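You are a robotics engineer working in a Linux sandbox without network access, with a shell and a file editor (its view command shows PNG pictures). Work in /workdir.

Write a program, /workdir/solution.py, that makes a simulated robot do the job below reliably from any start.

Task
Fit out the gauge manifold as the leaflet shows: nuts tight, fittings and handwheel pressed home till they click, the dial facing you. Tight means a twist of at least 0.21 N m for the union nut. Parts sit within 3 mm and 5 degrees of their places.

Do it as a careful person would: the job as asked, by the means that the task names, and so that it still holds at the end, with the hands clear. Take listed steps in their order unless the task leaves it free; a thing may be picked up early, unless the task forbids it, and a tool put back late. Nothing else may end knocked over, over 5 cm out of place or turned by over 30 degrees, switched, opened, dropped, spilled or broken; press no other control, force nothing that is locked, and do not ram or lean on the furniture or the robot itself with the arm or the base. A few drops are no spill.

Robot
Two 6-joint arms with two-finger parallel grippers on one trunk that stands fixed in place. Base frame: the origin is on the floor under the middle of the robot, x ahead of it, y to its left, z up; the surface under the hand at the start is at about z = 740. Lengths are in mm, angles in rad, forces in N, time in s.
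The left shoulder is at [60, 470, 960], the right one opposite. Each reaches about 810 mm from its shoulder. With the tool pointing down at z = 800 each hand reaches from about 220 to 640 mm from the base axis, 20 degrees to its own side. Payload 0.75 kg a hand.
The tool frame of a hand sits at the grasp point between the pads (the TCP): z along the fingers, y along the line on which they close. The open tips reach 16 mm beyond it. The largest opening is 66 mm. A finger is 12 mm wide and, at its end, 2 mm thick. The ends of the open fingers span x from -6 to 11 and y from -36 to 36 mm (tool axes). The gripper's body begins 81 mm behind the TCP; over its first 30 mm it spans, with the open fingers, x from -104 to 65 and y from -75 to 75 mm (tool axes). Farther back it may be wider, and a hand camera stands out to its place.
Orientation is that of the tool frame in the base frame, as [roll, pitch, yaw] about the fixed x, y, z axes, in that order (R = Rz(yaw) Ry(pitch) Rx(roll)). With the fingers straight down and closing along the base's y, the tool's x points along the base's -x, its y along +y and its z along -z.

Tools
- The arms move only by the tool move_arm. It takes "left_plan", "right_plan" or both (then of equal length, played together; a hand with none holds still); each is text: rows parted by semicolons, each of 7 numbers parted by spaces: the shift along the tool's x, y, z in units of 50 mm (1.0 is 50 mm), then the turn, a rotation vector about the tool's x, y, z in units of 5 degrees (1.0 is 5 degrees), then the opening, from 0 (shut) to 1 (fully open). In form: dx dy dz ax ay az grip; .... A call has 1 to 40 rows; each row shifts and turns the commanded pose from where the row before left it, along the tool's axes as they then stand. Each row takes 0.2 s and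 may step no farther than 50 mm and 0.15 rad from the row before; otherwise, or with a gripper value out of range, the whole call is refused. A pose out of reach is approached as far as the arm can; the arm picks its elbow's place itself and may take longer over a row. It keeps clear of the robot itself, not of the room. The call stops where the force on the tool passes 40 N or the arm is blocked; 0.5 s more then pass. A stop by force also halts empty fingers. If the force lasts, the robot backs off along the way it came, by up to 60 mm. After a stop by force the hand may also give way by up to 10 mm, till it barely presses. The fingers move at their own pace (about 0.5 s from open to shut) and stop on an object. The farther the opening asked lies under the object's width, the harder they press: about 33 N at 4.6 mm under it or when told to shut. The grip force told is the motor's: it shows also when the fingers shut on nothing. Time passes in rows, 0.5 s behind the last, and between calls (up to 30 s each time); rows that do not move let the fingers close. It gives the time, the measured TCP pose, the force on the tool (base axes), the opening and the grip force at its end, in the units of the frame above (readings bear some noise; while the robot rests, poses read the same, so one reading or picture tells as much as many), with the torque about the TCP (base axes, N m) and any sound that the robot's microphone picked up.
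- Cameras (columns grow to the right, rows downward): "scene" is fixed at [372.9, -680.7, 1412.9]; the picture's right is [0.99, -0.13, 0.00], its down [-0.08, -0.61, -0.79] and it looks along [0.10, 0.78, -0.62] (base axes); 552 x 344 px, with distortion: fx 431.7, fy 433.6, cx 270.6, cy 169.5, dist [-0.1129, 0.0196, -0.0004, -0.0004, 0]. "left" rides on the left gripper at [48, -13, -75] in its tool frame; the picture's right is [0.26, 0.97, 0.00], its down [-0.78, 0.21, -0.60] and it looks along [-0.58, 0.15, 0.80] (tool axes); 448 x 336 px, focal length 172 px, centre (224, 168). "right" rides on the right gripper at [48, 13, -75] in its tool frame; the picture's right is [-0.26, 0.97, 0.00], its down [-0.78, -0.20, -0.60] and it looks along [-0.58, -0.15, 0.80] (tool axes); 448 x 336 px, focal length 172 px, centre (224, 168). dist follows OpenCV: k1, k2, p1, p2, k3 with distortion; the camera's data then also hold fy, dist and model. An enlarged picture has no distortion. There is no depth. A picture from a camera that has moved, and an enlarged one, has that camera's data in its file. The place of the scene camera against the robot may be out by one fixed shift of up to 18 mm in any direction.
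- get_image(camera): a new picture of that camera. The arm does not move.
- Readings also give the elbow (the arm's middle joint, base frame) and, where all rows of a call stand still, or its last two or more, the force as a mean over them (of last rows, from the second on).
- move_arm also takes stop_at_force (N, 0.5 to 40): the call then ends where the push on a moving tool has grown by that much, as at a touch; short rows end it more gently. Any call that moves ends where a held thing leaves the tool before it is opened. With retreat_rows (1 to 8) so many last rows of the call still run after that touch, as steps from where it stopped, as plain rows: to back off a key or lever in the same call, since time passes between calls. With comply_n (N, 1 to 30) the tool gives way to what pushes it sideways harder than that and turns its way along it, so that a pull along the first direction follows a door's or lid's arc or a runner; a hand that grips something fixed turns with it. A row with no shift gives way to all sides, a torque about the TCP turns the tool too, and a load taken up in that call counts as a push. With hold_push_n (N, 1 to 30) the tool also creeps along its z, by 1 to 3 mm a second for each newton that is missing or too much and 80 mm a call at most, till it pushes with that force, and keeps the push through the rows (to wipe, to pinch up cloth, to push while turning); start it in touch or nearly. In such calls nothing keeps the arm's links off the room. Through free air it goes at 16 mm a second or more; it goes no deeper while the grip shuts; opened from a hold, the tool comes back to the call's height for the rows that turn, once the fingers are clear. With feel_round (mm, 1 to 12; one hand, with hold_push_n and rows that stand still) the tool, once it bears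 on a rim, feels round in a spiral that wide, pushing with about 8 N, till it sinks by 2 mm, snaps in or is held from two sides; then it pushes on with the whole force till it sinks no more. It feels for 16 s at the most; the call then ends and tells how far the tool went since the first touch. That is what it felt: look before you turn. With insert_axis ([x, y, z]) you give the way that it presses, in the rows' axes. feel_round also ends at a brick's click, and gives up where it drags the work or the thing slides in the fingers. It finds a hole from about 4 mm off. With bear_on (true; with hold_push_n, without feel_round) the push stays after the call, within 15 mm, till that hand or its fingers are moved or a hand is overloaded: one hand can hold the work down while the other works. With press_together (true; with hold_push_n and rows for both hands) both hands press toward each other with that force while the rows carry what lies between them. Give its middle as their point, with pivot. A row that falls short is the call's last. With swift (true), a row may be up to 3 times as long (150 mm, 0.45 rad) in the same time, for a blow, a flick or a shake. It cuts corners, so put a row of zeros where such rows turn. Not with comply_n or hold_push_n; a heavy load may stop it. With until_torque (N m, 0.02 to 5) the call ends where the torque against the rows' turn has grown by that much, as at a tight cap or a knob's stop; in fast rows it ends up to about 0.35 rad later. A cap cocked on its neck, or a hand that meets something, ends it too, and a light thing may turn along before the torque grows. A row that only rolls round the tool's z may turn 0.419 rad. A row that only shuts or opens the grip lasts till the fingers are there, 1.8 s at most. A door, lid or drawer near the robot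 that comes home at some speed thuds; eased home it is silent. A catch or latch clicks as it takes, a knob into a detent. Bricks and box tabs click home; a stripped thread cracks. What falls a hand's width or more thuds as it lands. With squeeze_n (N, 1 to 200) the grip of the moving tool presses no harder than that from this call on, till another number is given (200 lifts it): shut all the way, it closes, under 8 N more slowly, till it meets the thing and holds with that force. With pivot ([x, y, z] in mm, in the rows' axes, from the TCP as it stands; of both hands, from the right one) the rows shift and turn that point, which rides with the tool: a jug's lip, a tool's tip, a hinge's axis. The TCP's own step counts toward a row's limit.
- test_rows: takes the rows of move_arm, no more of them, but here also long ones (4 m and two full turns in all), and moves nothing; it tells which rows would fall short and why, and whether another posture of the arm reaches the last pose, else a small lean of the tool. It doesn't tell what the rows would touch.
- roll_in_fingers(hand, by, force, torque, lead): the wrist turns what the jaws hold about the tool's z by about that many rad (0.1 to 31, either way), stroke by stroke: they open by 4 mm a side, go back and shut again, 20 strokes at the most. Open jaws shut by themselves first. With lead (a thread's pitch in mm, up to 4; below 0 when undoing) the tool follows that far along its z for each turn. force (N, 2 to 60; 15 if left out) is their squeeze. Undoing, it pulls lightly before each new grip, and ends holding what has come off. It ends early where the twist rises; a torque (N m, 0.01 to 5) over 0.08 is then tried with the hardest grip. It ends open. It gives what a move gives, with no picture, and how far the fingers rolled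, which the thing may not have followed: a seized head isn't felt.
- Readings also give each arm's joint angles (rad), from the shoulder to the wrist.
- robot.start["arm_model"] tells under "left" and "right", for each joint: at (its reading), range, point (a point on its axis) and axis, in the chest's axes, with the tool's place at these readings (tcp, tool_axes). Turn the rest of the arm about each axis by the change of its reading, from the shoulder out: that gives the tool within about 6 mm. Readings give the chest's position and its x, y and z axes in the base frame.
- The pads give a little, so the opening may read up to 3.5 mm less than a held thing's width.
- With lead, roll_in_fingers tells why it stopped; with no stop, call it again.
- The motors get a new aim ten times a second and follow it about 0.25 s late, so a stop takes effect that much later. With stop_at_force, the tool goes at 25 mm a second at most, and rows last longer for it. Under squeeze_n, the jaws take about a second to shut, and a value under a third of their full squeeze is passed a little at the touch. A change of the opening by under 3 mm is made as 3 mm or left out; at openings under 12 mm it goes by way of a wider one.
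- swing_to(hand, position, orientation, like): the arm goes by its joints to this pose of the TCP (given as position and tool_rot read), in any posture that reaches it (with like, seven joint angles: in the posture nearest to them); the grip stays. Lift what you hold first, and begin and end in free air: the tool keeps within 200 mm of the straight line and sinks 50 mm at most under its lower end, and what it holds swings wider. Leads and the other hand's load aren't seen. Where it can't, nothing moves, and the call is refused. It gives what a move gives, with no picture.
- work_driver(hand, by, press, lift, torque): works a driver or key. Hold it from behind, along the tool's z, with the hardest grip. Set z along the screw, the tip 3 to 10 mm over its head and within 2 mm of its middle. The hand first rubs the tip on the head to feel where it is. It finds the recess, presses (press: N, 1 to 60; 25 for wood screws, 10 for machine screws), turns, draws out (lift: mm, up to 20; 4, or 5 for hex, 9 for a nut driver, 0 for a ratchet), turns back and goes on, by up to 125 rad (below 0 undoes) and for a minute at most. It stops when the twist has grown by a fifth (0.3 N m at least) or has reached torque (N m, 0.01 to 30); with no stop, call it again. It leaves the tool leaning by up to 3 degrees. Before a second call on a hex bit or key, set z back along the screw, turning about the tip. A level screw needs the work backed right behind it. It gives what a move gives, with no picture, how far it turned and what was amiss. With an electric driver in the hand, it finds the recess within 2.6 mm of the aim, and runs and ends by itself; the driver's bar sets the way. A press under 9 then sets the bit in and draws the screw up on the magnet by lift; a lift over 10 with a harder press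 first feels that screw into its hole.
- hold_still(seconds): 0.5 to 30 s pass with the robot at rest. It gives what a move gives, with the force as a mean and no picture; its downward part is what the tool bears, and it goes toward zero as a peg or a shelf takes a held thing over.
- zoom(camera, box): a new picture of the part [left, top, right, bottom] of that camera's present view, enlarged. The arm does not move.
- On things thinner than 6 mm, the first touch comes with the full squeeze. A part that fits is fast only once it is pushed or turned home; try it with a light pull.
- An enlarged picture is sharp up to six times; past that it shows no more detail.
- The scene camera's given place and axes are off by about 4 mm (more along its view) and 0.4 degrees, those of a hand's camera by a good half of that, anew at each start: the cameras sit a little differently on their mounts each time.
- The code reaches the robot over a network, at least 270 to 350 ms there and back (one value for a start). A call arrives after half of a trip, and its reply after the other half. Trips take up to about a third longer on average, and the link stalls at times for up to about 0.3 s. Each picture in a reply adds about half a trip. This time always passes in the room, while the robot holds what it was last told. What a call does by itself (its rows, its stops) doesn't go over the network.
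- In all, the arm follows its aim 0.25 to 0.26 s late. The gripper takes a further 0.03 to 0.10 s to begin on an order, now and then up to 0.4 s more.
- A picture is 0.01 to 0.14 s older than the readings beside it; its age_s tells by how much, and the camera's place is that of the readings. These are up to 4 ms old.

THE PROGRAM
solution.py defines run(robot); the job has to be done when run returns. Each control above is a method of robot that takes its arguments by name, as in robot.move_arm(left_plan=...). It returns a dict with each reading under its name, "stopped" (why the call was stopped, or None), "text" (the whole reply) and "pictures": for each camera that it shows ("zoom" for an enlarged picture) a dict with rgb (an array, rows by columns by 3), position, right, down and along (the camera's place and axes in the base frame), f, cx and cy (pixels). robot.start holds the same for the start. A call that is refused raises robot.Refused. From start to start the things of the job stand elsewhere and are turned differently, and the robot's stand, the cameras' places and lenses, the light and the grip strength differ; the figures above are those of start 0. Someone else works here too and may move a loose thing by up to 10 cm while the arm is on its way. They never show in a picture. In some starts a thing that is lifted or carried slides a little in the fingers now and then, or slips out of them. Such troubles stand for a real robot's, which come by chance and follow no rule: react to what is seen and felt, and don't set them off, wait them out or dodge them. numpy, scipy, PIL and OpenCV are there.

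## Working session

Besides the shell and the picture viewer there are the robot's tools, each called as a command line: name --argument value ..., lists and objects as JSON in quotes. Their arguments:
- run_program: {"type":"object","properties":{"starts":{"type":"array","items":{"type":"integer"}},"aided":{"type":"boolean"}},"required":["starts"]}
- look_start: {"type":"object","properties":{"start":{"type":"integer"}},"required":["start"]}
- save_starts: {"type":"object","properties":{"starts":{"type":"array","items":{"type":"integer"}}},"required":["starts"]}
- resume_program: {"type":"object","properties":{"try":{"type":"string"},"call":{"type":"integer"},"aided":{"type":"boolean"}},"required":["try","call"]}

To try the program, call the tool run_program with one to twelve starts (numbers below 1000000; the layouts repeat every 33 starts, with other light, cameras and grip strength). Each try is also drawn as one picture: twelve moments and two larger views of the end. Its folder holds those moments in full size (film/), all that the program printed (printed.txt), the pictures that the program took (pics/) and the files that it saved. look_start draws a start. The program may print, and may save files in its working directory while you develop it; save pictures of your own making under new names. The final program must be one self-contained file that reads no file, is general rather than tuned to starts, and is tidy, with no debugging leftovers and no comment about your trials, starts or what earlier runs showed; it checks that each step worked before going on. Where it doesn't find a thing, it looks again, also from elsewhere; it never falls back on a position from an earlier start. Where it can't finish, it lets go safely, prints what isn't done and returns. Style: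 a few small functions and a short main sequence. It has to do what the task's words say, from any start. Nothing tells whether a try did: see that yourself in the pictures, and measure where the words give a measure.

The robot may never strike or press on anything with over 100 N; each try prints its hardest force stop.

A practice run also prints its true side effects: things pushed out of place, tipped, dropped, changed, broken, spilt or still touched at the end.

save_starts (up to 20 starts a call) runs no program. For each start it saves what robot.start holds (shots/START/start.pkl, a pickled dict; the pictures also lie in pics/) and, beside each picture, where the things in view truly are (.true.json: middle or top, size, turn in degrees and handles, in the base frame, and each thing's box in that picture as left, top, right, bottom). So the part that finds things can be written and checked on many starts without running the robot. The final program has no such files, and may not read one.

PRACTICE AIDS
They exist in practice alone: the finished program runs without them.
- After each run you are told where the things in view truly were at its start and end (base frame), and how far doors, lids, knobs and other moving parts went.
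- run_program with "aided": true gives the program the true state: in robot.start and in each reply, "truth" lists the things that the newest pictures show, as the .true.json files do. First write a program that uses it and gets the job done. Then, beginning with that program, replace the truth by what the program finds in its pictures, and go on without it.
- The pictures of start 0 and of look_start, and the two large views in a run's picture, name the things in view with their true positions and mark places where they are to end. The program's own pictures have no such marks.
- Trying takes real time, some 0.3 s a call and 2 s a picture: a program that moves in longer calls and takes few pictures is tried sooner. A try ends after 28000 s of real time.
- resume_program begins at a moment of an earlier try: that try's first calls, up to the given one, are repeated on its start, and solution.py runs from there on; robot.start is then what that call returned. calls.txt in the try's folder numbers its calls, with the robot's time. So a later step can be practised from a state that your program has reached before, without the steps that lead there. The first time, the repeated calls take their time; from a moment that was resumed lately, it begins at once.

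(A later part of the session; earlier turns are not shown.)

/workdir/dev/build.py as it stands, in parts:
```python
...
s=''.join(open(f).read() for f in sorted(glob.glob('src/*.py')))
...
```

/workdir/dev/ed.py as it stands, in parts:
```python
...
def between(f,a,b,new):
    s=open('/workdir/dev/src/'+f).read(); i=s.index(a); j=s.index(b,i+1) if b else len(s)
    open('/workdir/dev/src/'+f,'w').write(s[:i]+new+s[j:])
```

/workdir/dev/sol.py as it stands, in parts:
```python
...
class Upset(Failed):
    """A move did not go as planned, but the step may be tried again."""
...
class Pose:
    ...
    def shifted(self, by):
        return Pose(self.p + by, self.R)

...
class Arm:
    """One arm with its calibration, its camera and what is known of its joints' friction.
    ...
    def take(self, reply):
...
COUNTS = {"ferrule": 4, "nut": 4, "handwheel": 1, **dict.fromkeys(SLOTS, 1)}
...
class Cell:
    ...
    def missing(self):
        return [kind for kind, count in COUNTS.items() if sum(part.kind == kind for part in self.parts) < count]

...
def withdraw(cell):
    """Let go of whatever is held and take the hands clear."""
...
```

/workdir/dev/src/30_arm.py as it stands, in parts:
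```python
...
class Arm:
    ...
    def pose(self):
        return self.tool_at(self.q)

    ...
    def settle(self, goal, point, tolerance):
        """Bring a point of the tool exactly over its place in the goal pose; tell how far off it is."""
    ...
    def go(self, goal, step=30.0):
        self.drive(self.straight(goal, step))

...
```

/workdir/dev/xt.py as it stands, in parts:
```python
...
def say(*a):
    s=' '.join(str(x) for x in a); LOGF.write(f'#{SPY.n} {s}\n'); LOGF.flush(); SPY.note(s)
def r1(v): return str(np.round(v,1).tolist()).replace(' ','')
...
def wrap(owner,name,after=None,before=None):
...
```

```bash
cd /workdir/dev; cat src/50_moves.py; cat build.py; cat xh.py xt.py
```

```text
# ---------------------------------------------------------------- handling

THREAD_PITCH, TIGHT_NUT_Z = 1.5, 47.7


def matched(kind, pose, onto):
    """The pose `onto` of a part, spun about its axis to be most like `pose` unless its facing matters."""
    return onto if kind == "dial" else Pose(onto.p, turn(np.cross(pose.R[:, 2], onto.R[:, 2])) @ pose.R)


def take_hold(cell, carry):
    """Look at the part from just over it, then grip it."""
    arm, part, planned = carry.arm, carry.part, carry.part.pose
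    way, top = way_out(carry.pick), (planned @ hull_points(part.kind))[:, 2].max()
    over = carry.pick.shifted(way * np.clip(top + 10 - (carry.pick @ PAD)[2], 16, 32))
    cell.travel(arm, over, opening_for(part.kind))
    if not cell.inspect(arm, part):
        cell.lose(part)
        raise Upset(f"the {part.kind} is not where it was")
    goal = matched(part.kind, planned, part.pose) @ planned.inv() @ carry.pick
    if np.linalg.norm(goal.p - carry.pick.p) > 5:
        raise Upset(f"the {part.kind} has shifted")
    if arm.opening != opening_for(part.kind):
        cell.travel(arm, over, opening_for(part.kind))
        arm.sight(arm.picture(), cell.solids())
    goal = Pose(goal.p, carry.pick.R) if depth_in_hole(part) else goal
    miss = arm.lower(goal, PAD, 0.8, way)
    if miss[2] > 1.8:
        miss = arm.lower(goal, PAD, 0.8, way)
    if np.hypot(*miss[:2]) > 4 or miss[2] < -5:
        raise Upset(f"the fingers did not get round the {part.kind}")
    arm.grip(0)
    (width, middle, _), grasp = GRIPS[part.kind], arm.pose.inv() @ part.pose
    by_its_ends = part.kind != "dial" and abs(grasp.R[1, 2]) > 0.9
    if abs(arm.width + 1.5 - (2 * middle if by_its_ends else width)) > 5:
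        cell.lose(part)
        raise Upset(f"the fingers did not close on the {part.kind}")
    arm.held, arm.grasp = part, grasp.shifted(vec(0, -1, 0) * (grasp @ (UP * middle)))


def lift(arm):
    arm.held.pose = arm.pose @ arm.grasp
    if depth := depth_in_hole(arm.held):
        draw_out(arm, depth)
    arm.go(arm.pose.shifted(UP * 12), step=6)
    arm.look_in_hand()


def depth_in_hole(part):
    """How deep a fitting's stem stands in the rack or in a port."""
    rim = 25 if abs(part.foot[0] - RACK_X) < 8 else 66 if abs(part.foot[0]) < 8 else 0
    return max(0, rim - part.foot[2]) if part.kind in SLOTS and part.standing else 0


def draw_out(arm, depth):
    """Lift the held fitting out of its hole in short steps, pulling a little harder where it binds."""
    foot = (arm.pose @ arm.grasp).p
    point = arm.pose.inv() @ (arm.pose @ arm.grasp @ (UP * GRIPS[arm.held.kind][1]))
    start, pull, height = arm.pose.shifted((foot - arm.pose @ point) * [1, 1, 0]), 0.0, 0.0
    for _ in range(40):
        before, height = height, arm.press(start, point, -pull, -4.0)
        pull = pull + 1.5 if height - before < 1.5 else pull / 2
        if height > depth + 2:
            return
        if pull > 12:
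            break
    release(arm)
    raise Upset("a fitting is stuck in its hole")


def aim(arm, place, seat):
    """The tool's pose, near the planned one, that has the held part on its seat."""
    return matched(arm.held.kind, place @ arm.grasp, seat.pose) @ arm.grasp.inv()


def push_home(arm, goal, point, seat, limit):
    """Push a part down, gently till it has entered, then harder as it sticks; tell whether it got home."""
    force, height, clicks = 0.0, seat.entry + 2, arm.clicks
    with suppress(Upset):
        for _ in range(80):
            before, height = height, arm.press(goal, point, force, 1.0 if height > seat.entry - 3 else 2.5)
            gently = height > seat.entry - 1.2 or height < 1 and not seat.clicks
            most = min(limit, 3 if height > seat.entry - 0.4 else 8 if gently else limit)
            stuck, drift = before - height < 0.4, np.hypot(*(arm.pose @ point - goal @ point)[:2])
            if arm.clicks > clicks or height < -2.5 or stuck and force >= most or drift > 3.5 + 2 * seat.clicks:
                break
            force = min(max(most, force), force + stuck * max(1.0, force / 5))
    arm.ease()
    return height < 3.5 and (arm.clicks > clicks or force >= FIRM_PUSH) if seat.clicks else height < 2


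def seat_held(arm, goal, seat):
    """Push the held part in and let go if it will stay there; tell whether it got home, or None if it is still held."""
    part, home = arm.held, push_home(arm, goal, arm.grasp.p, seat, seat.force)
    *drift, height = arm.pose @ arm.grasp.p - goal @ arm.grasp.p
    if np.hypot(*drift) > 7 or not home and height > 0.62 * seat.entry:
        return None
    release(arm)
    part.pose = matched(part.kind, part.pose, seat.pose).shifted(UP * max(0, height) * (not home))
    return home


def put(cell, arm, place, seat, doubt):
    """Bring the held part to its seat, trying up to `doubt` mm around it, and let go; tell whether it got home."""
    cell.travel(arm, aim(arm, place, seat).shifted(UP * (seat.entry + 14)))
    for nudge in [0, 0, *ring(0, doubt, 6)[[0, 3, 1, 4, 2, 5]]]:
        arm.sight(arm.picture(), cell.solids())
        seen = arm.look_in_hand()
        goal = aim(arm, place, seat).shifted(nudge)
        if seat.entry and not seen or np.linalg.norm(goal.minus(arm.pose)[3:]) > 0.2:
            raise Upset(f"the {arm.held.kind} has turned in the fingers")
        miss = arm.lower(goal.shifted(UP * (seat.entry + 2)), arm.grasp.p, 0.5 if seat.entry else 3) * [1, 1, 0]
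        if (np.linalg.norm(miss) < 2.2 or not seat.entry) and (home := seat_held(arm, goal, seat)) is not None:
            return home
        arm.go(goal.shifted(UP * (seat.entry + 10) - miss), step=4)
    raise Upset(f"the {arm.held.kind} does not go in")


def press_on(cell, part, seat):
    """Press a part that stands in its seat home with the shut fingertips; tell whether it got there."""
    arm, goal = plan_press(cell, part, seat)
    high = part.foot[2] - seat.pose.p[2]
    cell.travel(arm, goal.shifted(UP * (high + 16)), opening_for("ferrule"))
    arm.sight(arm.picture(), cell.solids())
    arm.grip(0)
    arm.lower(goal.shifted(UP * (high + 2.5)), FINGER_EDGE, 0.7)
    home = push_home(arm, goal, FINGER_EDGE, seat, FIRM_PUSH)
    arm.go(goal.shifted(UP * (high + 16)), step=6)
    arm.grip(opening_for(part.kind))
    part.pose = part.pose.shifted(-UP * high * home)
    return home


def release(arm):
    part, arm.held = arm.held, None
    part.pose = arm.pose @ arm.grasp
    arm.grip(opening_for(part.kind))
    arm.go(arm.pose.shifted(way_out(arm.pose) * 22), step=8)


def astray(part, seat):
    """How far a part is shifted or raised (mm) and turned (degrees) from its seat."""
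    off = matched(part.kind, part.pose, seat.pose).minus(part.pose)
    return np.r_[off[:2], min(off[2], 0), np.degrees(off[3:])]


def entered(part, seat):
    """Whether a part stands well down in its seat."""
    off = part.foot - seat.pose.p
    return part.standing and np.hypot(*off[:2]) < 2.5 and off[2] < 0.7 * seat.entry


def deliver(cell, arm, place, seat):
    """Lift the held part and put it on its seat, beginning anew after an upset as long as it is held."""
    for attempt in (1, 2, 3):
        try:
            lift(arm)
            return put(cell, arm, place, seat, attempt * (0.9 if arm.held.kind == "ferrule" else 1.5))
        except Upset:
            if attempt == 3 or not arm.holding:
                raise


def carry_out(cell, carry):
    """Do one carry; tell whether the part was then seen to sit on its seat."""
    arm, part, seat = carry.arm, carry.part, carry.seat
    take_hold(cell, carry)
    home = seat_held(arm, aim(arm, arm.pose, seat), seat) if entered(part, seat) else None
    if home is None:
        home = deliver(cell, arm, carry.place, seat)
    if seat.clicks and not home and cell.inspect(arm, part) and entered(part, seat) and abs(astray(part, seat)[5]) < 2.5:
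        home = press_on(cell, part, seat)
    if not cell.inspect(cell.active, part):
        cell.lose(part)
        return False
    return home and (np.linalg.norm(astray(part, seat).reshape(2, 3), axis=1) < [2.8, 4.5]).all()


def lay_aside(cell, arm, anyhow):
    """Put the held part down on the bench or back in the rack; if it won't go so, then just as it is held."""
    part, hold, R = arm.held, row_of([arm.grasp.inv()]), (arm.pose @ arm.grasp).R
    seats = [] if anyhow else [seat for stations in way_stations(cell, part, None) for seat in stations]
    if part.kind in SLOTS and not anyhow:
        seats.append(Seat(in_slot(part.kind), 21, 5))
    lowest = (hull_points(part.kind) @ R[2]).min()
    seats += [Seat(Pose(spot - R @ middle_of(part.kind) * [1, 1, 0] - UP * lowest, R))
              for spot in free_spots(cell, part)]
    for seat in seats:
        poses = spun(part.kind, seat.pose, hold)[0]
        _, place = best_spin(arm, part.kind, poses, strain(arm, poses), cell.obstacles(), COSTLY)
        if place:
            return deliver(cell, arm, place, seat)
    raise Failed(f"there is no place to put the {part.kind} down")


def recover(cell):
    """After an upset, free the working hand and raise it."""
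    arm = cell.active
    arm.jolted = True
    for attempt in range(3):
        with suppress(Upset):
            if arm.held and not arm.holding:
                arm.held.pose = arm.pose @ arm.grasp
                cell.lose(arm.held)
                arm.held = None
            if arm.held:
                lay_aside(cell, arm, anyhow=attempt > 0)
            arm.grip(max(arm.opening, arm.width + 2 * FINGER_GAP * (arm.opening == 0)))
            arm.go(arm.within_reach(arm.pose.shifted(way_out(arm.pose) * np.clip(110 - arm.pose.p[2], 0, 40))), step=10)
            return
    raise Failed("the hand could not be freed")


def is_tight(twists):
    """Whether the twist has peaked, or has stayed high while the pads slid round the nut."""
    return sum(twist > 0.38 for twist in twists[-10:]) >= 2 or sum(twist > 0.25 for twist in twists[-16:]) >= 10


def turn_stroke(arm, nut, span, twists):
    """Turn the gripped nut by up to `span` degrees and tell how far; near its seat go by steps and note the twist."""
    start, angle = arm.pose, 0.0

    def joints_at(degrees):
        return arm.joints_for(start.swung(nut.foot, -np.radians(degrees)).shifted(-UP * THREAD_PITCH * degrees / 360))

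    if nut.foot[2] - THREAD_PITCH * span / 360 > TIGHT_NUT_Z + 0.7:
        arm.drive([joints_at(degrees) for degrees in np.linspace(0, span, int(span / 7) + 2)[1:]], push=3, until_torque=0.3)
        return np.degrees(-arm.pose.minus(start)[5]) % 360
    while angle < span - 2 and arm.width > GRIPS["nut"][0] - 3.3 and not is_tight(twists):
        angle = min(angle + (4 if max(twists[-3:], default=0) > 0.2 else 13), span)
        arm.drive([joints_at(angle)], push=3)
        twists.append(arm.twist)
    return angle


def screw(cell, nut):
    """Screw a nut down, stroke by stroke, till the wrist feels that it is tight; tell whether it then sits low."""
    arm, hold, first, last = plan_strokes(cell, nut)
    spin, turned, twists = (first + last) / 2, 0.0, []
    cell.travel(arm, (upright(nut.foot, spin) @ hold).shifted(UP * 22), opening_for("nut"))
    arm.sight(arm.picture(), cell.solids())
    arm.lower(upright(nut.foot, spin) @ hold, PAD, 1.5)
    while not is_tight(twists):
        if turned > 1600:
            raise Failed("a nut does not come tight")
        spins = np.linspace(spin, first, 2 + int(np.degrees(abs(first - spin)) / 7))[1:]
        arm.drive([arm.joints_for(upright(nut.foot, spin) @ hold) for spin in spins])
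        arm.settle(upright(nut.foot, first) @ hold, PAD, 1.2)
        arm.grip(0)
        if abs(arm.width + 1.5 - GRIPS["nut"][0]) > 3:
            raise Upset("the fingers did not close on the nut")
        angle = turn_stroke(arm, nut, np.degrees(first - last), twists)
        spin, turned = first - np.radians(angle), turned + angle
        nut.foot[2] = max(TIGHT_NUT_Z, nut.foot[2] - THREAD_PITCH * angle / 360)
        arm.ease()
        arm.grip(opening_for("nut"))
    arm.go(arm.pose.shifted(UP * 22), step=8)
    seen = Part("nut", upright(nut.foot))
    return cell.inspect(arm, seen) and seen.foot[2] < TIGHT_NUT_Z + 2
import sys,glob,os
os.chdir(os.path.dirname(os.path.abspath(__file__)))
s=''.join(open(f).read() for f in sorted(glob.glob('src/*.py')))
open('sol.py','w').write(s)
for f in sys.argv[1:]: s+='\n\n'+open(f).read()
open('../solution.py','w').write(s)
compile(s,'solution.py','exec')
import pickle
np.set_printoptions(precision=2,suppress=True,linewidth=170)
LOG=[]
def keep(tag,**k): LOG.append(dict(tag=tag,**k))
def dump(): pickle.dump(LOG,open('log.pkl','wb'))
def plain(pic): return dict(rgb=pic.rgb.astype(np.uint8),f=pic.f,centre=pic.centre,p=pic.pose.p,R=pic.pose.R,covered=pic.covered)
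def true_parts(truth,M=None):
    if M is None:
        d=[t for t in truth if t['name']=='dial gauge'][0]; M=vec(*d['centre'][:2],740)+[-110,40,0]
    return M,[(t['name'],vec(*t['centre'])-M,t['yaw'],t['tilt']) for t in truth]
class Spy:
    """logs every call"""
    def __init__(s,robot):
        s._r=robot; s.start=robot.start; s.Refused=robot.Refused; s.n=0; s.f=open('spy.txt','w'); s.calls=[]; s.truth=None
    def __getattr__(s,name):
        fn=getattr(s._r,name)
        def call(**k):
            r=fn(**k); s.n+=1
            if r.get('truth'): s.truth=r['truth']
            s.calls.append((name,k,{a:b for a,b in r.items() if a not in('pictures','truth','arm_model')}))
            short={a:(b if not a.endswith('_plan') else '%d rows'%(b.count(';')+1)) for a,b in k.items()}
            s.f.write(f'#{s.n} {name} {short}\n'+(r['text']+'\n' if name not in('zoom','get_image') else '')); s.f.flush()
            return r
        return call
    def note(s,*a): s.f.write('>> '+' '.join(str(x) for x in a)+'\n'); s.f.flush()
    def save(s): pickle.dump(s.calls,open('calls.pkl','wb'))
_drive=Arm.drive
def drive(s,path,*a,**k):
    r=_drive(s,path,*a,**k)
    s.robot.note('goal',np.degrees(path[-1]),'miss',np.degrees(s.q-path[-1]),'read-aim',np.degrees(s.q-s.aim),'sense',s.sense.astype(int),'reach %.0f'%np.linalg.norm(links(s.aim)[0][3]))
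    return r
Arm.drive=drive
# dev harness for full runs
import os,functools,time,traceback
os.makedirs('looks',exist_ok=True); LOGF=open('log.txt','w'); T0=time.time()
def say(*a):
    s=' '.join(str(x) for x in a); LOGF.write(f'#{SPY.n} {s}\n'); LOGF.flush(); SPY.note(s)
def r1(v): return str(np.round(v,1).tolist()).replace(' ','')
def tilt_of(R): return np.degrees(np.arccos(np.clip(R[2,2],-1,1)))
def extra(a): return ' '.join(l for l in a.reply['text'].split('\n') if not l.startswith(('left','right','chest','t:','stops so')))
def wrap(owner,name,after=None,before=None):
    f=getattr(owner,name) if owner else globals()[name]
    @functools.wraps(f)
    def g(*a,**k):
        if before: before(*a,**k)
        r=f(*a,**k)
        if after: after(r,*a,**k)
        return r
    setattr(owner,name,g) if owner else globals().__setitem__(name,g)
_init=Failed.__init__
def finit(s,*a): _init(s,*a); say('!!',type(s).__name__,*a)
Failed.__init__=finit
LAST={}
def packed(pic): return dict(plain(pic),rgb=cv2.imencode('.jpg',pic.rgb.astype(np.uint8),[cv2.IMWRITE_JPEG_QUALITY,97])[1],covered=cv2.imencode('.png',pic.covered)[1])
def after_locate(f,pic,kind,guesses,solids=None):
    LAST.update(f=f,pic=pic,kind=kind,prior=guesses[0][0],guesses=guesses,solids=solids)
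    if 'all' in LAST: LAST['all'].append((f,kind))
wrap(None,'locate_part',after_locate)
def shot(tag):
    f,pic,kind=LAST['f'],LAST['pic'],LAST['kind']; im=(255*(pic.rgb[...,::-1]/255.)**0.8).astype(np.uint8).copy()
    e=part_edges(kind,f.pose.inv()@pic.pose.p); uv=pic.project(f.pose@e[:,0])
    for u,v in uv[pic.shows(uv)]: cv2.circle(im,(int(u*16),int(v*16)),16,(0,255,0),-1,cv2.LINE_AA,4)
    im=cv2.rotate(im,cv2.ROTATE_180); cv2.putText(im,f'{SPY.n} {tag} {kind} {f.found} {f.share:.2f}',(3,20),0,0.7,(0,255,255),2); cv2.imwrite(f'looks/{SPY.n:04d}_{tag}_{kind}.jpg',im)
    pickle.dump(dict(pic=packed(pic),kind=kind,guesses=[(g.p,g.R,s) for g,s in LAST['guesses']],solids=LAST['solids'],fit=(f.pose.p,f.pose.R)),open(f'looks/{SPY.n:04d}_{tag}_{kind}.pkl','wb'))
    return f'{kind} n{f.found} s{f.share:.2f}'
wrap(Cell,'look_at',lambda r,c,a,p:say('look',shot('look'),r,'at',r1(LAST['f'].pose.p),'moved',r1(LAST['f'].pose.p-LAST['prior'].p),'tilt %.1f'%tilt_of(LAST['f'].pose.R),'yaw %.1f'%np.degrees(np.arctan2(*LAST['f'].pose.R[1::-1,0])) if p.kind=='dial' else ''))
wrap(Arm,'look_in_hand',lambda r,a:say('hand',shot('hand'),'moved(tool)',r1(a.pose.R.T@(LAST['f'].pose.p-LAST['prior'].p)),r1(np.degrees(a.pose.R.T@LAST['f'].pose.minus(LAST['prior'])[3:])),'w',a.width))
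def after_identify(r,c,a,spot):
    LAST['f'],LAST['kind']=max(LAST.pop('all'),key=lambda x:x[0].merit); say('spot',r1(spot[:2]),shot('spot'),r1(LAST['f'].pose.p),'tilt %.0f'%tilt_of(LAST['f'].pose.R),'missing',c.missing())
wrap(Cell,'identify',after_identify,lambda *a:LAST.update(all=[]))
wrap(Cell,'search',lambda r,c:say('searched',' '.join(p.kind[0]+'%.0f,%.0f'%tuple(p.foot[:2]) for p in c.parts if not p.fitted),'missing',c.missing()))
wrap(Cell,'calibrate',lambda r,c,a:say('calibrated',a.name,r1(np.degrees(a.calibration[3:9]))))
wrap(Arm,'measure_mount',lambda r,a:r or say('!! mount not measured',a.name))
def after_sight(f,a,pic,solids):
    SPY.note('sight',f and (f.found,round(f.share,2),r1(f.pose.minus(LAST['cam'])[:3]),r1(np.degrees(f.pose.minus(LAST['cam'])[3:]))))
    pickle.dump(dict(pic=packed(pic),solids=solids,ok=bool(f)),open(f'looks/{SPY.n:04d}_wide.pkl','wb'))
wrap(Arm,'sight',after_sight,lambda a,pic,s:LAST.update(cam=pic.pose))
wrap(None,'carry_out',lambda r,c,k:say('carried',r),lambda c,k:say('CARRY',k.part.kind,r1(k.part.foot),'tilt %.0f'%tilt_of(k.part.pose.R),k.arm.name,'cost %.0f cant %.0f tool %.0f/%.0f reach %.0f/%.0f'%(k.cost,np.degrees(np.arcsin(k.pick.R[2,1])),180-tilt_of(k.pick.R),180-tilt_of(k.place.R),k.arm.stretch(k.pick),k.arm.stretch(k.place)),'to',r1(k.seat.pose.p)))
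PRESS=[]
wrap(Arm,'press',lambda h,a,g,pt,f,sink=1.0:PRESS.append('%.1f@%.0f/%.1f%s'%(h,f,np.hypot(*(a.pose@pt-g@pt)[:2]),'!'+extra(a) if extra(a) else '')))
def flush(tag):
    say(tag,' '.join(PRESS)); PRESS.clear()
wrap(None,'push_home',lambda r,a,g,p,s,l:flush(f'push {r}')); wrap(None,'draw_out',lambda r,*a:flush('draw'))
wrap(None,'recover',None,lambda c:flush('recover'))
N0=[0]
wrap(Arm,'settle',lambda m,a,g,p,t:(say if np.hypot(*m[:2])>t else SPY.note)('settle',SPY.n-N0[0],r1(m)),lambda *a:N0.__setitem__(0,SPY.n))
TW=[]; _tw=Arm.twist.fget
def tw(a): v=_tw(a); TW.append('%.0f'%(100*v)); return v
Arm.twist=property(tw)
def after_stroke(r,a,nut,span,tw): (say if TW or r<span-5 else SPY.note)('stroke',a.name,'%.0f/%.0f'%(r,span),is_tight(tw),'w',a.width,' '.join(TW),extra(a)[:60]); TW.clear()
wrap(None,'turn_stroke',after_stroke)
def flat(x):
    if isinstance(x,Pose): return ('Pose',x.p,x.R)
    if isinstance(x,Part): return ('Part',x.kind,flat(x.pose),x.fitted)
    if isinstance(x,list): return [flat(y) for y in x]
    if isinstance(x,tuple): return ('T',[flat(y) for y in x])
    if isinstance(x,dict): return {k:v for k,v in x.items() if k not in('pictures','truth')}
    return x
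def un(x):
    if isinstance(x,list): return [un(y) for y in x]
    if isinstance(x,tuple): return Pose(*x[1:]) if x[0]=='Pose' else Part(x[1],un(x[2]),x[3]) if x[0]=='Part' else tuple(un(x[1]))
    return x
def checkpoint(c,kind,port):
    k=STEPS.index((kind,port)); say('STEP',k,kind,port,'real %.0fs'%(time.time()-T0))
    pickle.dump(dict(n=SPY.n,k=k,parts=flat(c.parts),lost=flat(c.lost),active=c.active.name,arms=[{k:flat(v) for k,v in vars(a).items() if k!='robot'} for a in c.arms],views={k:dict(v,rgb=np.zeros_like(v['rgb'][...,:1])) for k,v in SPY.start['pictures'].items()}),open(f'ck_{k}.pkl','wb'))
wrap(None,'do_step',None,checkpoint)
def restore(path):
    d=pickle.load(open(path,'rb')); SPY.start=dict(SPY.start,pictures=d['views']); SPY.n=d['n']
    c=Cell.__new__(Cell); c.robot=SPY; c.parts=un(d['parts']); c.lost=un(d['lost']); c.arms=[]
    for v in d['arms']:
        a=Arm.__new__(Arm); vars(a).update({k:un(x) for k,x in v.items()}); a.robot=SPY; c.arms.append(a)
    c.active=next(a for a in c.arms if a.name==d['active']); return c,d['k']
_run=run
def run(robot):
    global SPY
    SPY=Spy(robot)
    try:
        if 'RESUME' in globals():
            c,k=restore(RESUME[0])
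            for step in STEPS[k:RESUME[1]]: do_step(c,*step)
            withdraw(c)
        else: _run(SPY)
    except Exception: say(traceback.format_exc()); print(traceback.format_exc()[-300:])
    say('END real %.0fs'%(time.time()-T0))

wrap(None,'plan_press',lambda r,c,p,s:say('PRESS',r[0].name,'tool %.0f reach %.0f'%(180-tilt_of(r[1].R),r[0].stretch(r[1]))))
wrap(None,'plan_strokes',lambda r,c,n:say('SCREW',r[0].name,'tool %.0f span %.0f'%(180-tilt_of(r[1].R),np.degrees(r[2]-r[3]))))
def after_reset(r,a): say('reset',a.name,'held' if a.held else '',r1(a.pose.p-LAST['before'].p),'w',a.width,extra(a)[:80])
wrap(Arm,'reset_aim',after_reset,lambda a:LAST.update(before=a.pose))
```

```bash
cd /workdir/dev; ls ../runs | tail -14; cat sumr.sh lg.sh; cat sp.py; grep -n '!!' ../runs/037_*105*/log.txt | head
```

```text
036_start82
036_start85
037_start102
037_start104
037_start105
037_start106
037_start108
037_start110
037_start113
037_start114
037_start115
037_start116
037_start117
037_start99
#!/bin/bash
# sumr.sh run : per-start summary
for d in /workdir/runs/$1_*; do echo "== ${d##*_} snaps $(grep -c 'snap' $d/spy.txt) heard: $(grep -o 'heard: [a-z ]*' $d/spy.txt | sort | uniq -c | tr -s ' \n' ' ') $(cat $d/printed.txt | head -3)"; grep "!!\|carried False" $d/log.txt | sed -E 's/stopped in row [0-9]+ \((left|right) hand\): //; s/the force on the tool passed its limit at/FORCE/; s/ \(the readings.*//; s/; the commanded.*//; s/!! Upset //' | tr '\n' ' ' | cut -c1-500; echo; done | grep -v '^$'
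#!/bin/bash
# lg.sh run from-call to-call : compact log
awk -v a=$2 -v b=${3:-99999} '{n=substr($1,2)+0} n>=a&&n<=b' /workdir/runs/$1/log.txt | sed -E 's/stopped in row [0-9]+ \((left|right) hand\): //; s/the force on the tool passed its limit at/FORCE/; s/ \(the readings are from after the stop\)//; s/; the commanded pose is now the measured one//' | awk '{ if (length($0)>230) print substr($0,1,120) " ... " substr($0,length($0)-104); else print }'
import sys,re
# sp.py run from to : compact spy lines
t=open(f'/workdir/runs/{sys.argv[1]}/spy.txt').read(); a,b=int(sys.argv[2]),int(sys.argv[3])
for blk in re.split(r'\n(?=#\d+ )','\n'+t)[1:]:
    n=int(blk.split()[0][1:])
    if not a<=n<=b: continue
    L=blk.split('\n'); side='left' if 'left' in L[0] else 'right'
    g=lambda k:next((l.split(': ',1)[1].replace(' ','') for l in L if l.startswith(f'{side}_{k}')),'')
    if 'move_arm' not in L[0] and 'swing' not in L[0]: print(L[0][:24]); continue
    goal=next((l for l in L if l.startswith('>> goal')),''); goal=re.sub(r'\s+',' ',goal[goal.find('miss'):]).replace('[ ','[')
    ex=' '.join(l for l in L[1:] if not l.startswith(('left','right','chest','t:','stops so','>>')))[:150]
    print(f'#{n}',side[0],re.search(r'(\d+) rows',L[0]).group(1) if 'rows' in L[0] else '',g('position'),'F',g('wrist_force'),'w',g('grip_width'),goal if len(sys.argv)>4 else goal[goal.find('reach'):],ex)
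43:#156 !! Upset stopped in row 4 (right hand): the force on the tool passed its limit at 48 N (the readings are from after the stop); the commanded pose is now the measured one
```

```bash
cd /workdir/dev; ./lg.sh 037_start105 135 175; python3 sp.py 037_start105 143 160 v; ./lg.sh 037_start99 0 9999 | grep -B6 -A3 '!!' | cut -c1-260
```

```text
#139 push True 5.7@0/0.9 5.7@0/0.9 4.7@1/0.3 4.3@1/0.3 4.3@1/0.3 4.1@2/0.2 4.2@3/0.7 4.2@4/0.5 4.1@5/0.4 4.1@6/0.4 3.8@7/0.4 2.8@9/0.2 2.5@9/0.3 2.5@10/0.3 2.5@12/0.3 2.5@15/0.3 2.0@18/0.6 1.8@18/0.7 0.9@21/0.9 0.7@21/1.0
#143 look ferrule n73 s0.83 True at [-0.6,53.4,49.8] moved [-0.6,-0.6,-0.9] tilt 0.2 
#143 carried True
#143 STEP 2 ferrule vent real 328s
#143 CARRY ferrule [-27.6,24.4,1.2] tilt 0 right cost 35 cant -0 tool 12/12 reach 513/537 to [0.0,-12.0,50.7]
#146 look ferrule n81 s0.81 True at [-28.5,24.0,1.2] moved [-0.9,-0.4,-0.0] tilt 0.1 
#156 !! Upset FORCE 48 N
#156 recover 
#158 CARRY ferrule [-28.5,24.0,1.2] tilt 0 right cost 33 cant 0 tool 12/12 reach 515/498 to [0.0,-12.0,50.7]
#159 reset right  [0.2,0.9,1.4] w 25.0 
#162 look ferrule n108 s0.93 True at [-29.4,24.3,1.7] moved [-0.9,0.3,0.5] tilt 0.3 
#168 hand ferrule n78 s0.90 moved(tool) [-0.5,0.0,0.4] [0.3,0.2,-0.1] w 14.7
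#171 hand ferrule n73 s0.83 moved(tool) [-0.3,-0.1,0.6] [-0.0,-0.6,0.0] w 14.7
#143 zoom {'camera': 'ri
#144 r 27 [429.5,-75.1,792.5] F [-5.6,-4.5,17.5] w 25.8 miss [0. -1.07 -0.49 0.22 1.12 0.11] read-aim [0.05 -0.49 -0.34 0.19 1.13 0.11] sense [0 1 1 -1 -1 1] reach 513 
#145 get_image {'camera'
#146 zoom {'camera': 'ri
#147 r 2 [429.1,-75.7,792.2] F [-3.8,-5.0,5.8] w 24.6 miss [0.02 0.01 -0. -0.22 -0.61 -0.33] read-aim [-0.03 0.33 -0.17 -0.1 -0.24 -0.1 ] sense [1 0 0 0 1 0] reach 514 
#148 r 4 [429.4,-75.3,792.0] F [-5.3,-3.0,24.1] w 25.1 miss [0.16 -1.2 -0.51 -0.36 1.25 0.01] read-aim [0.19 -1.15 -0.61 -0.53 1.52 0.07] sense [0 1 1 0 -1 1] reach 512 
#149 r 2 [429.1,-75.7,792.2] F [-5.7,-6.6,9.6] w 24.8 miss [0.05 -0.06 0.06 -0.39 -0.68 -0.23] read-aim [0.21 -0.41 -0.37 -0.51 0.01 -0.04] sense [-1 0 0 1 1 0] reach 513 
#150 r 4 [429.5,-75.1,791.9] F [-6.5,-4.1,28.4] w 26.1 miss [0.14 -1.31 -0.34 -0.35 0.9 0.08] read-aim [0.33 -1.86 -0.7 -0.66 1.45 0.14] sense [-1 1 1 1 -1 1] reach 512 
#151 r 2 [429.4,-75.5,792.1] F [-5.1,-4.0,19.4] w 25.4 miss [0.04 -0.08 0.02 -0.38 -0.72 -0.07] read-aim [0.3 -1.13 -0.5 -0.87 0.08 0.19] sense [-1 0 0 1 1 0] reach 512 
#152 r 2 [429.2,-75.6,792.3] F [0.9,1.1,16.9] w 25.3 miss [-0.07 -0.04 0.08 -0. -0.82 0. ] read-aim [0.01 -0.93 -0.37 -0.8 -0.39 0.23] sense [1 0 0 0 1 0] reach 512 
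#153 r 2 [429.1,-75.7,792.4] F [5.8,6.5,15.9] w 25.0 miss [-0.06 -0. 0. 0. -0.71 0. ] read-aim [-0.02 -0.86 -0.35 -0.77 -0.68 0.24] sense [1 0 0 0 1 0] reach 512 
#154 r 2 [429.0,-76.0,792.6] F [-1.9,-4.3,9.5] w 24.2 miss [-0.07 0.1 -0.25 0.1 -0.26 -0.63] read-aim [-0.06 -0.74 -0.59 -0.67 -0.59 -0.39] sense [1 0 0 0 1 0] reach 512 
#155 r 4 [429.3,-75.8,792.2] F [-8.6,-8.6,31.2] w 24.2 miss [0.05 -1.4 -0.33 -0.14 1.2 -0.52] read-aim [0.23 -2.61 -0.86 -0.79 0.94 -0.41] sense [-1 1 1 0 -1 1] reach 511 
#156 r 4 [429.0,-75.5,792.4] F [-5.1,-5.8,2.0] w 25.0  stopped in row 4 (right hand): the force on the tool passed its limit at 48 N (the readings are from after the stop); the commanded pose is now the me
#157 r 2 [429.0,-75.5,792.5] F [-4.0,-4.3,-0.3] w 25.0  
#158 r 6 [424.6,-77.7,818.3] F [-0.1,-1.4,-6.3] w 25.0 miss [0.01 1.13 0.68 0.62 -0.67 -0.03] read-aim [-0.1 1.54 0.49 -0.06 -0.52 0.15] sense [0 -1 -1 1 1 -1] reach 516 
#159 r  [424.7,-77.0,819.6] F [-0.1,-0.3,-1.2] w 25.0  
#160 r 33 [429.4,-75.8,782.9] F [2.2,2.3,4.0] w 25.0 miss [0.15 -0.21 0.12 0.2 -0.13 -0.11] read-aim [0.15 0.19 0.17 0.3 0.12 -0.28] sense [0 1 1 -1 -1 1] reach 515 
#113 look ferrule n73 s0.83 True at [0.0,120.2,50.5] moved [0.0,0.2,-0.2] tilt 0.4 
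#113 carried True
#113 STEP 1 ferrule sensor real 340s
#113 CARRY ferrule [67.8,208.8,0.7] tilt 0 left cost 25 cant 0 tool 8/8 reach 507/551 to [0.0,54.0,50.7]
#116 look ferrule n0 s0.00 False at [67.8,208.8,0.7] moved [0.0,0.0,0.0] tilt 0.2 
#121 look ferrule n0 s0.00 False at [67.8,208.8,0.7] moved [0.0,0.0,0.0] tilt 0.2 
#121 !! Upset the ferrule is not where it was
#121 recover 
#125 look ferrule n0 s0.00 False at [67.8,208.8,0.7] moved [0.0,0.0,0.0] tilt 0.2 
#126 spot [40.0,144.6] ferrule n89 s0.75 [44.1,147.6,0.2] tilt 0 missing []
--
#623 stroke right 57/110 True w 29.7 23 10 15 15 38 35 33 23 26 33 41 42 
#628 look nut n118 s0.91 True at [-0.4,-13.0,48.2] moved [-0.4,-1.0,0.4] tilt 0.7 
#628 STEP 7 nut hose real 1091s
#628 CARRY nut [37.1,-19.7,1.2] tilt 0 right cost 68 cant -0 tool 16/16 reach 589/506 to [0.0,-78.0,51.7]
#631 look nut n0 s0.00 False at [37.1,-19.7,1.2] moved [0.0,0.0,0.0] tilt 0.1 
#636 look nut n173 s0.91 True at [37.5,-20.9,2.0] moved [0.4,-1.2,0.8] tilt 0.6 
#651 !! Upset FORCE 40 N
#652 !! Upset FORCE 40 N
#654 hand nut n100 s0.62 moved(tool) [14.1,-4.0,2.8] [13.9,45.6,-0.4] w 30.4
#655 reset right held [0.5,1.2,3.3] w 30.4 
#658 hand nut n146 s0.91 moved(tool) [1.2,0.3,0.2] [-1.1,0.2,0.3] w 30.4
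```

```bash
cd /workdir/dev; cp -r src src_037; cat > /tmp/e.py <<'E'
from ed import *
between('30_arm.py','        if (depth := (goal @ point - self.pose @ point) @ way) > 0:','        return self.settle(goal, point, tolerance)\n\n    def ease',
'''        def height():
            return (self.pose @ point - goal @ point) @ way

        if height() < 0:
            self.go(self.pose.shifted(way * (6 - height())), step=5)
        for _ in range(6):
            if (before := height()) > 6:
                self.settle(goal.shifted(way * before), point, 2.5)
                self.go(goal.shifted(way * max(3, before - 14)), step=5)
                if height() > max(10, before - 2):
                    raise Upset("the way down is blocked")
''')
E
cat ed.py; PYTHONPATH=. python3 /tmp/e.py; sed -n '/def lower/,/def ease/p' src/30_arm.py
```

```text
def sub(f,*pairs):
    s=open('/workdir/dev/src/'+f).read()
    for a,b in pairs:
        assert s.count(a)==1,(f,a,s.count(a))
        s=s.replace(a,b)
    open('/workdir/dev/src/'+f,'w').write(s)
def between(f,a,b,new):
    s=open('/workdir/dev/src/'+f).read(); i=s.index(a); j=s.index(b,i+1) if b else len(s)
    open('/workdir/dev/src/'+f,'w').write(s[:i]+new+s[j:])
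    def lower(self, goal, point, tolerance, way=UP):
        """Come down to a pose in stages, keeping a point of the tool on the line that leads there."""
        def height():
            return (self.pose @ point - goal @ point) @ way

        if height() < 0:
            self.go(self.pose.shifted(way * (6 - height())), step=5)
        for _ in range(6):
            if (before := height()) > 6:
                self.settle(goal.shifted(way * before), point, 2.5)
                self.go(goal.shifted(way * max(3, before - 14)), step=5)
                if height() > max(10, before - 2):
                    raise Upset("the way down is blocked")
        return self.settle(goal, point, tolerance)

    def ease(self):
```

```bash
cd /workdir/dev; cat > xd.py <<'E'
# fault injection: let go of a carried part, to practise the recovery
DROP=dict(armed=None,done=set(),rng=None,kinds=('hose','vent','dial','sensor','handwheel'),p=0.55)
def arm_drop(r,a):
    if DROP['rng'] is None: DROP['rng']=np.random.default_rng(int(abs(sum(SPY.start['left_position']))*10)+1)
    k=a.held.kind
    if k in DROP['kinds'] and k not in DROP['done']:
        DROP['done'].add(k)
        if DROP['rng'].random()<DROP['p']: DROP.update(armed=a.held,left=DROP['rng'].uniform(5,130))
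wrap(None,'lift',arm_drop)
_play=Arm.play_rows
def play(s,rows,**o):
    if s.held is not None and DROP['armed'] is s.held and not o and len(rows):
        d=np.cumsum([np.linalg.norm(r[:3])*50 for r in rows])
        if d[-1]>DROP['left']:
            k=int(np.searchsorted(d,DROP['left'])); DROP['armed']=None
            rr=(list(rows)+[np.zeros(6)]*2)[:k+2]; g=[0]*k+[min(1,(s.width+8)/66)]*2
            r=s.take(s.robot.move_arm(**{s.name+'_plan':'; '.join(' '.join(f'{v:.5f}' for v in (*row,gg)) for row,gg in zip(rr,g))}))
            _play(s,[np.zeros(6)]*2); s.aim=s.unloaded=s.q
            say('INJECT',s.held.kind,'foot',r1((s.pose@s.grasp).p),'w',s.width)
            raise Upset('injected drop')
        DROP['left']-=d[-1]
    return _play(s,rows,**o)
Arm.play_rows=play
_step=do_step
def do_step(c,kind,port):
    try: _step(c,kind,port)
    except Failed as e:
        say('STEPFAIL',kind,e); print('STEPFAIL',kind,e); withdraw(c)
        COUNTS[kind]-=c.missing().count(kind); c.lost=[]
E
python3 build.py xh.py xt.py xd.py
```

```text
(no output)
```

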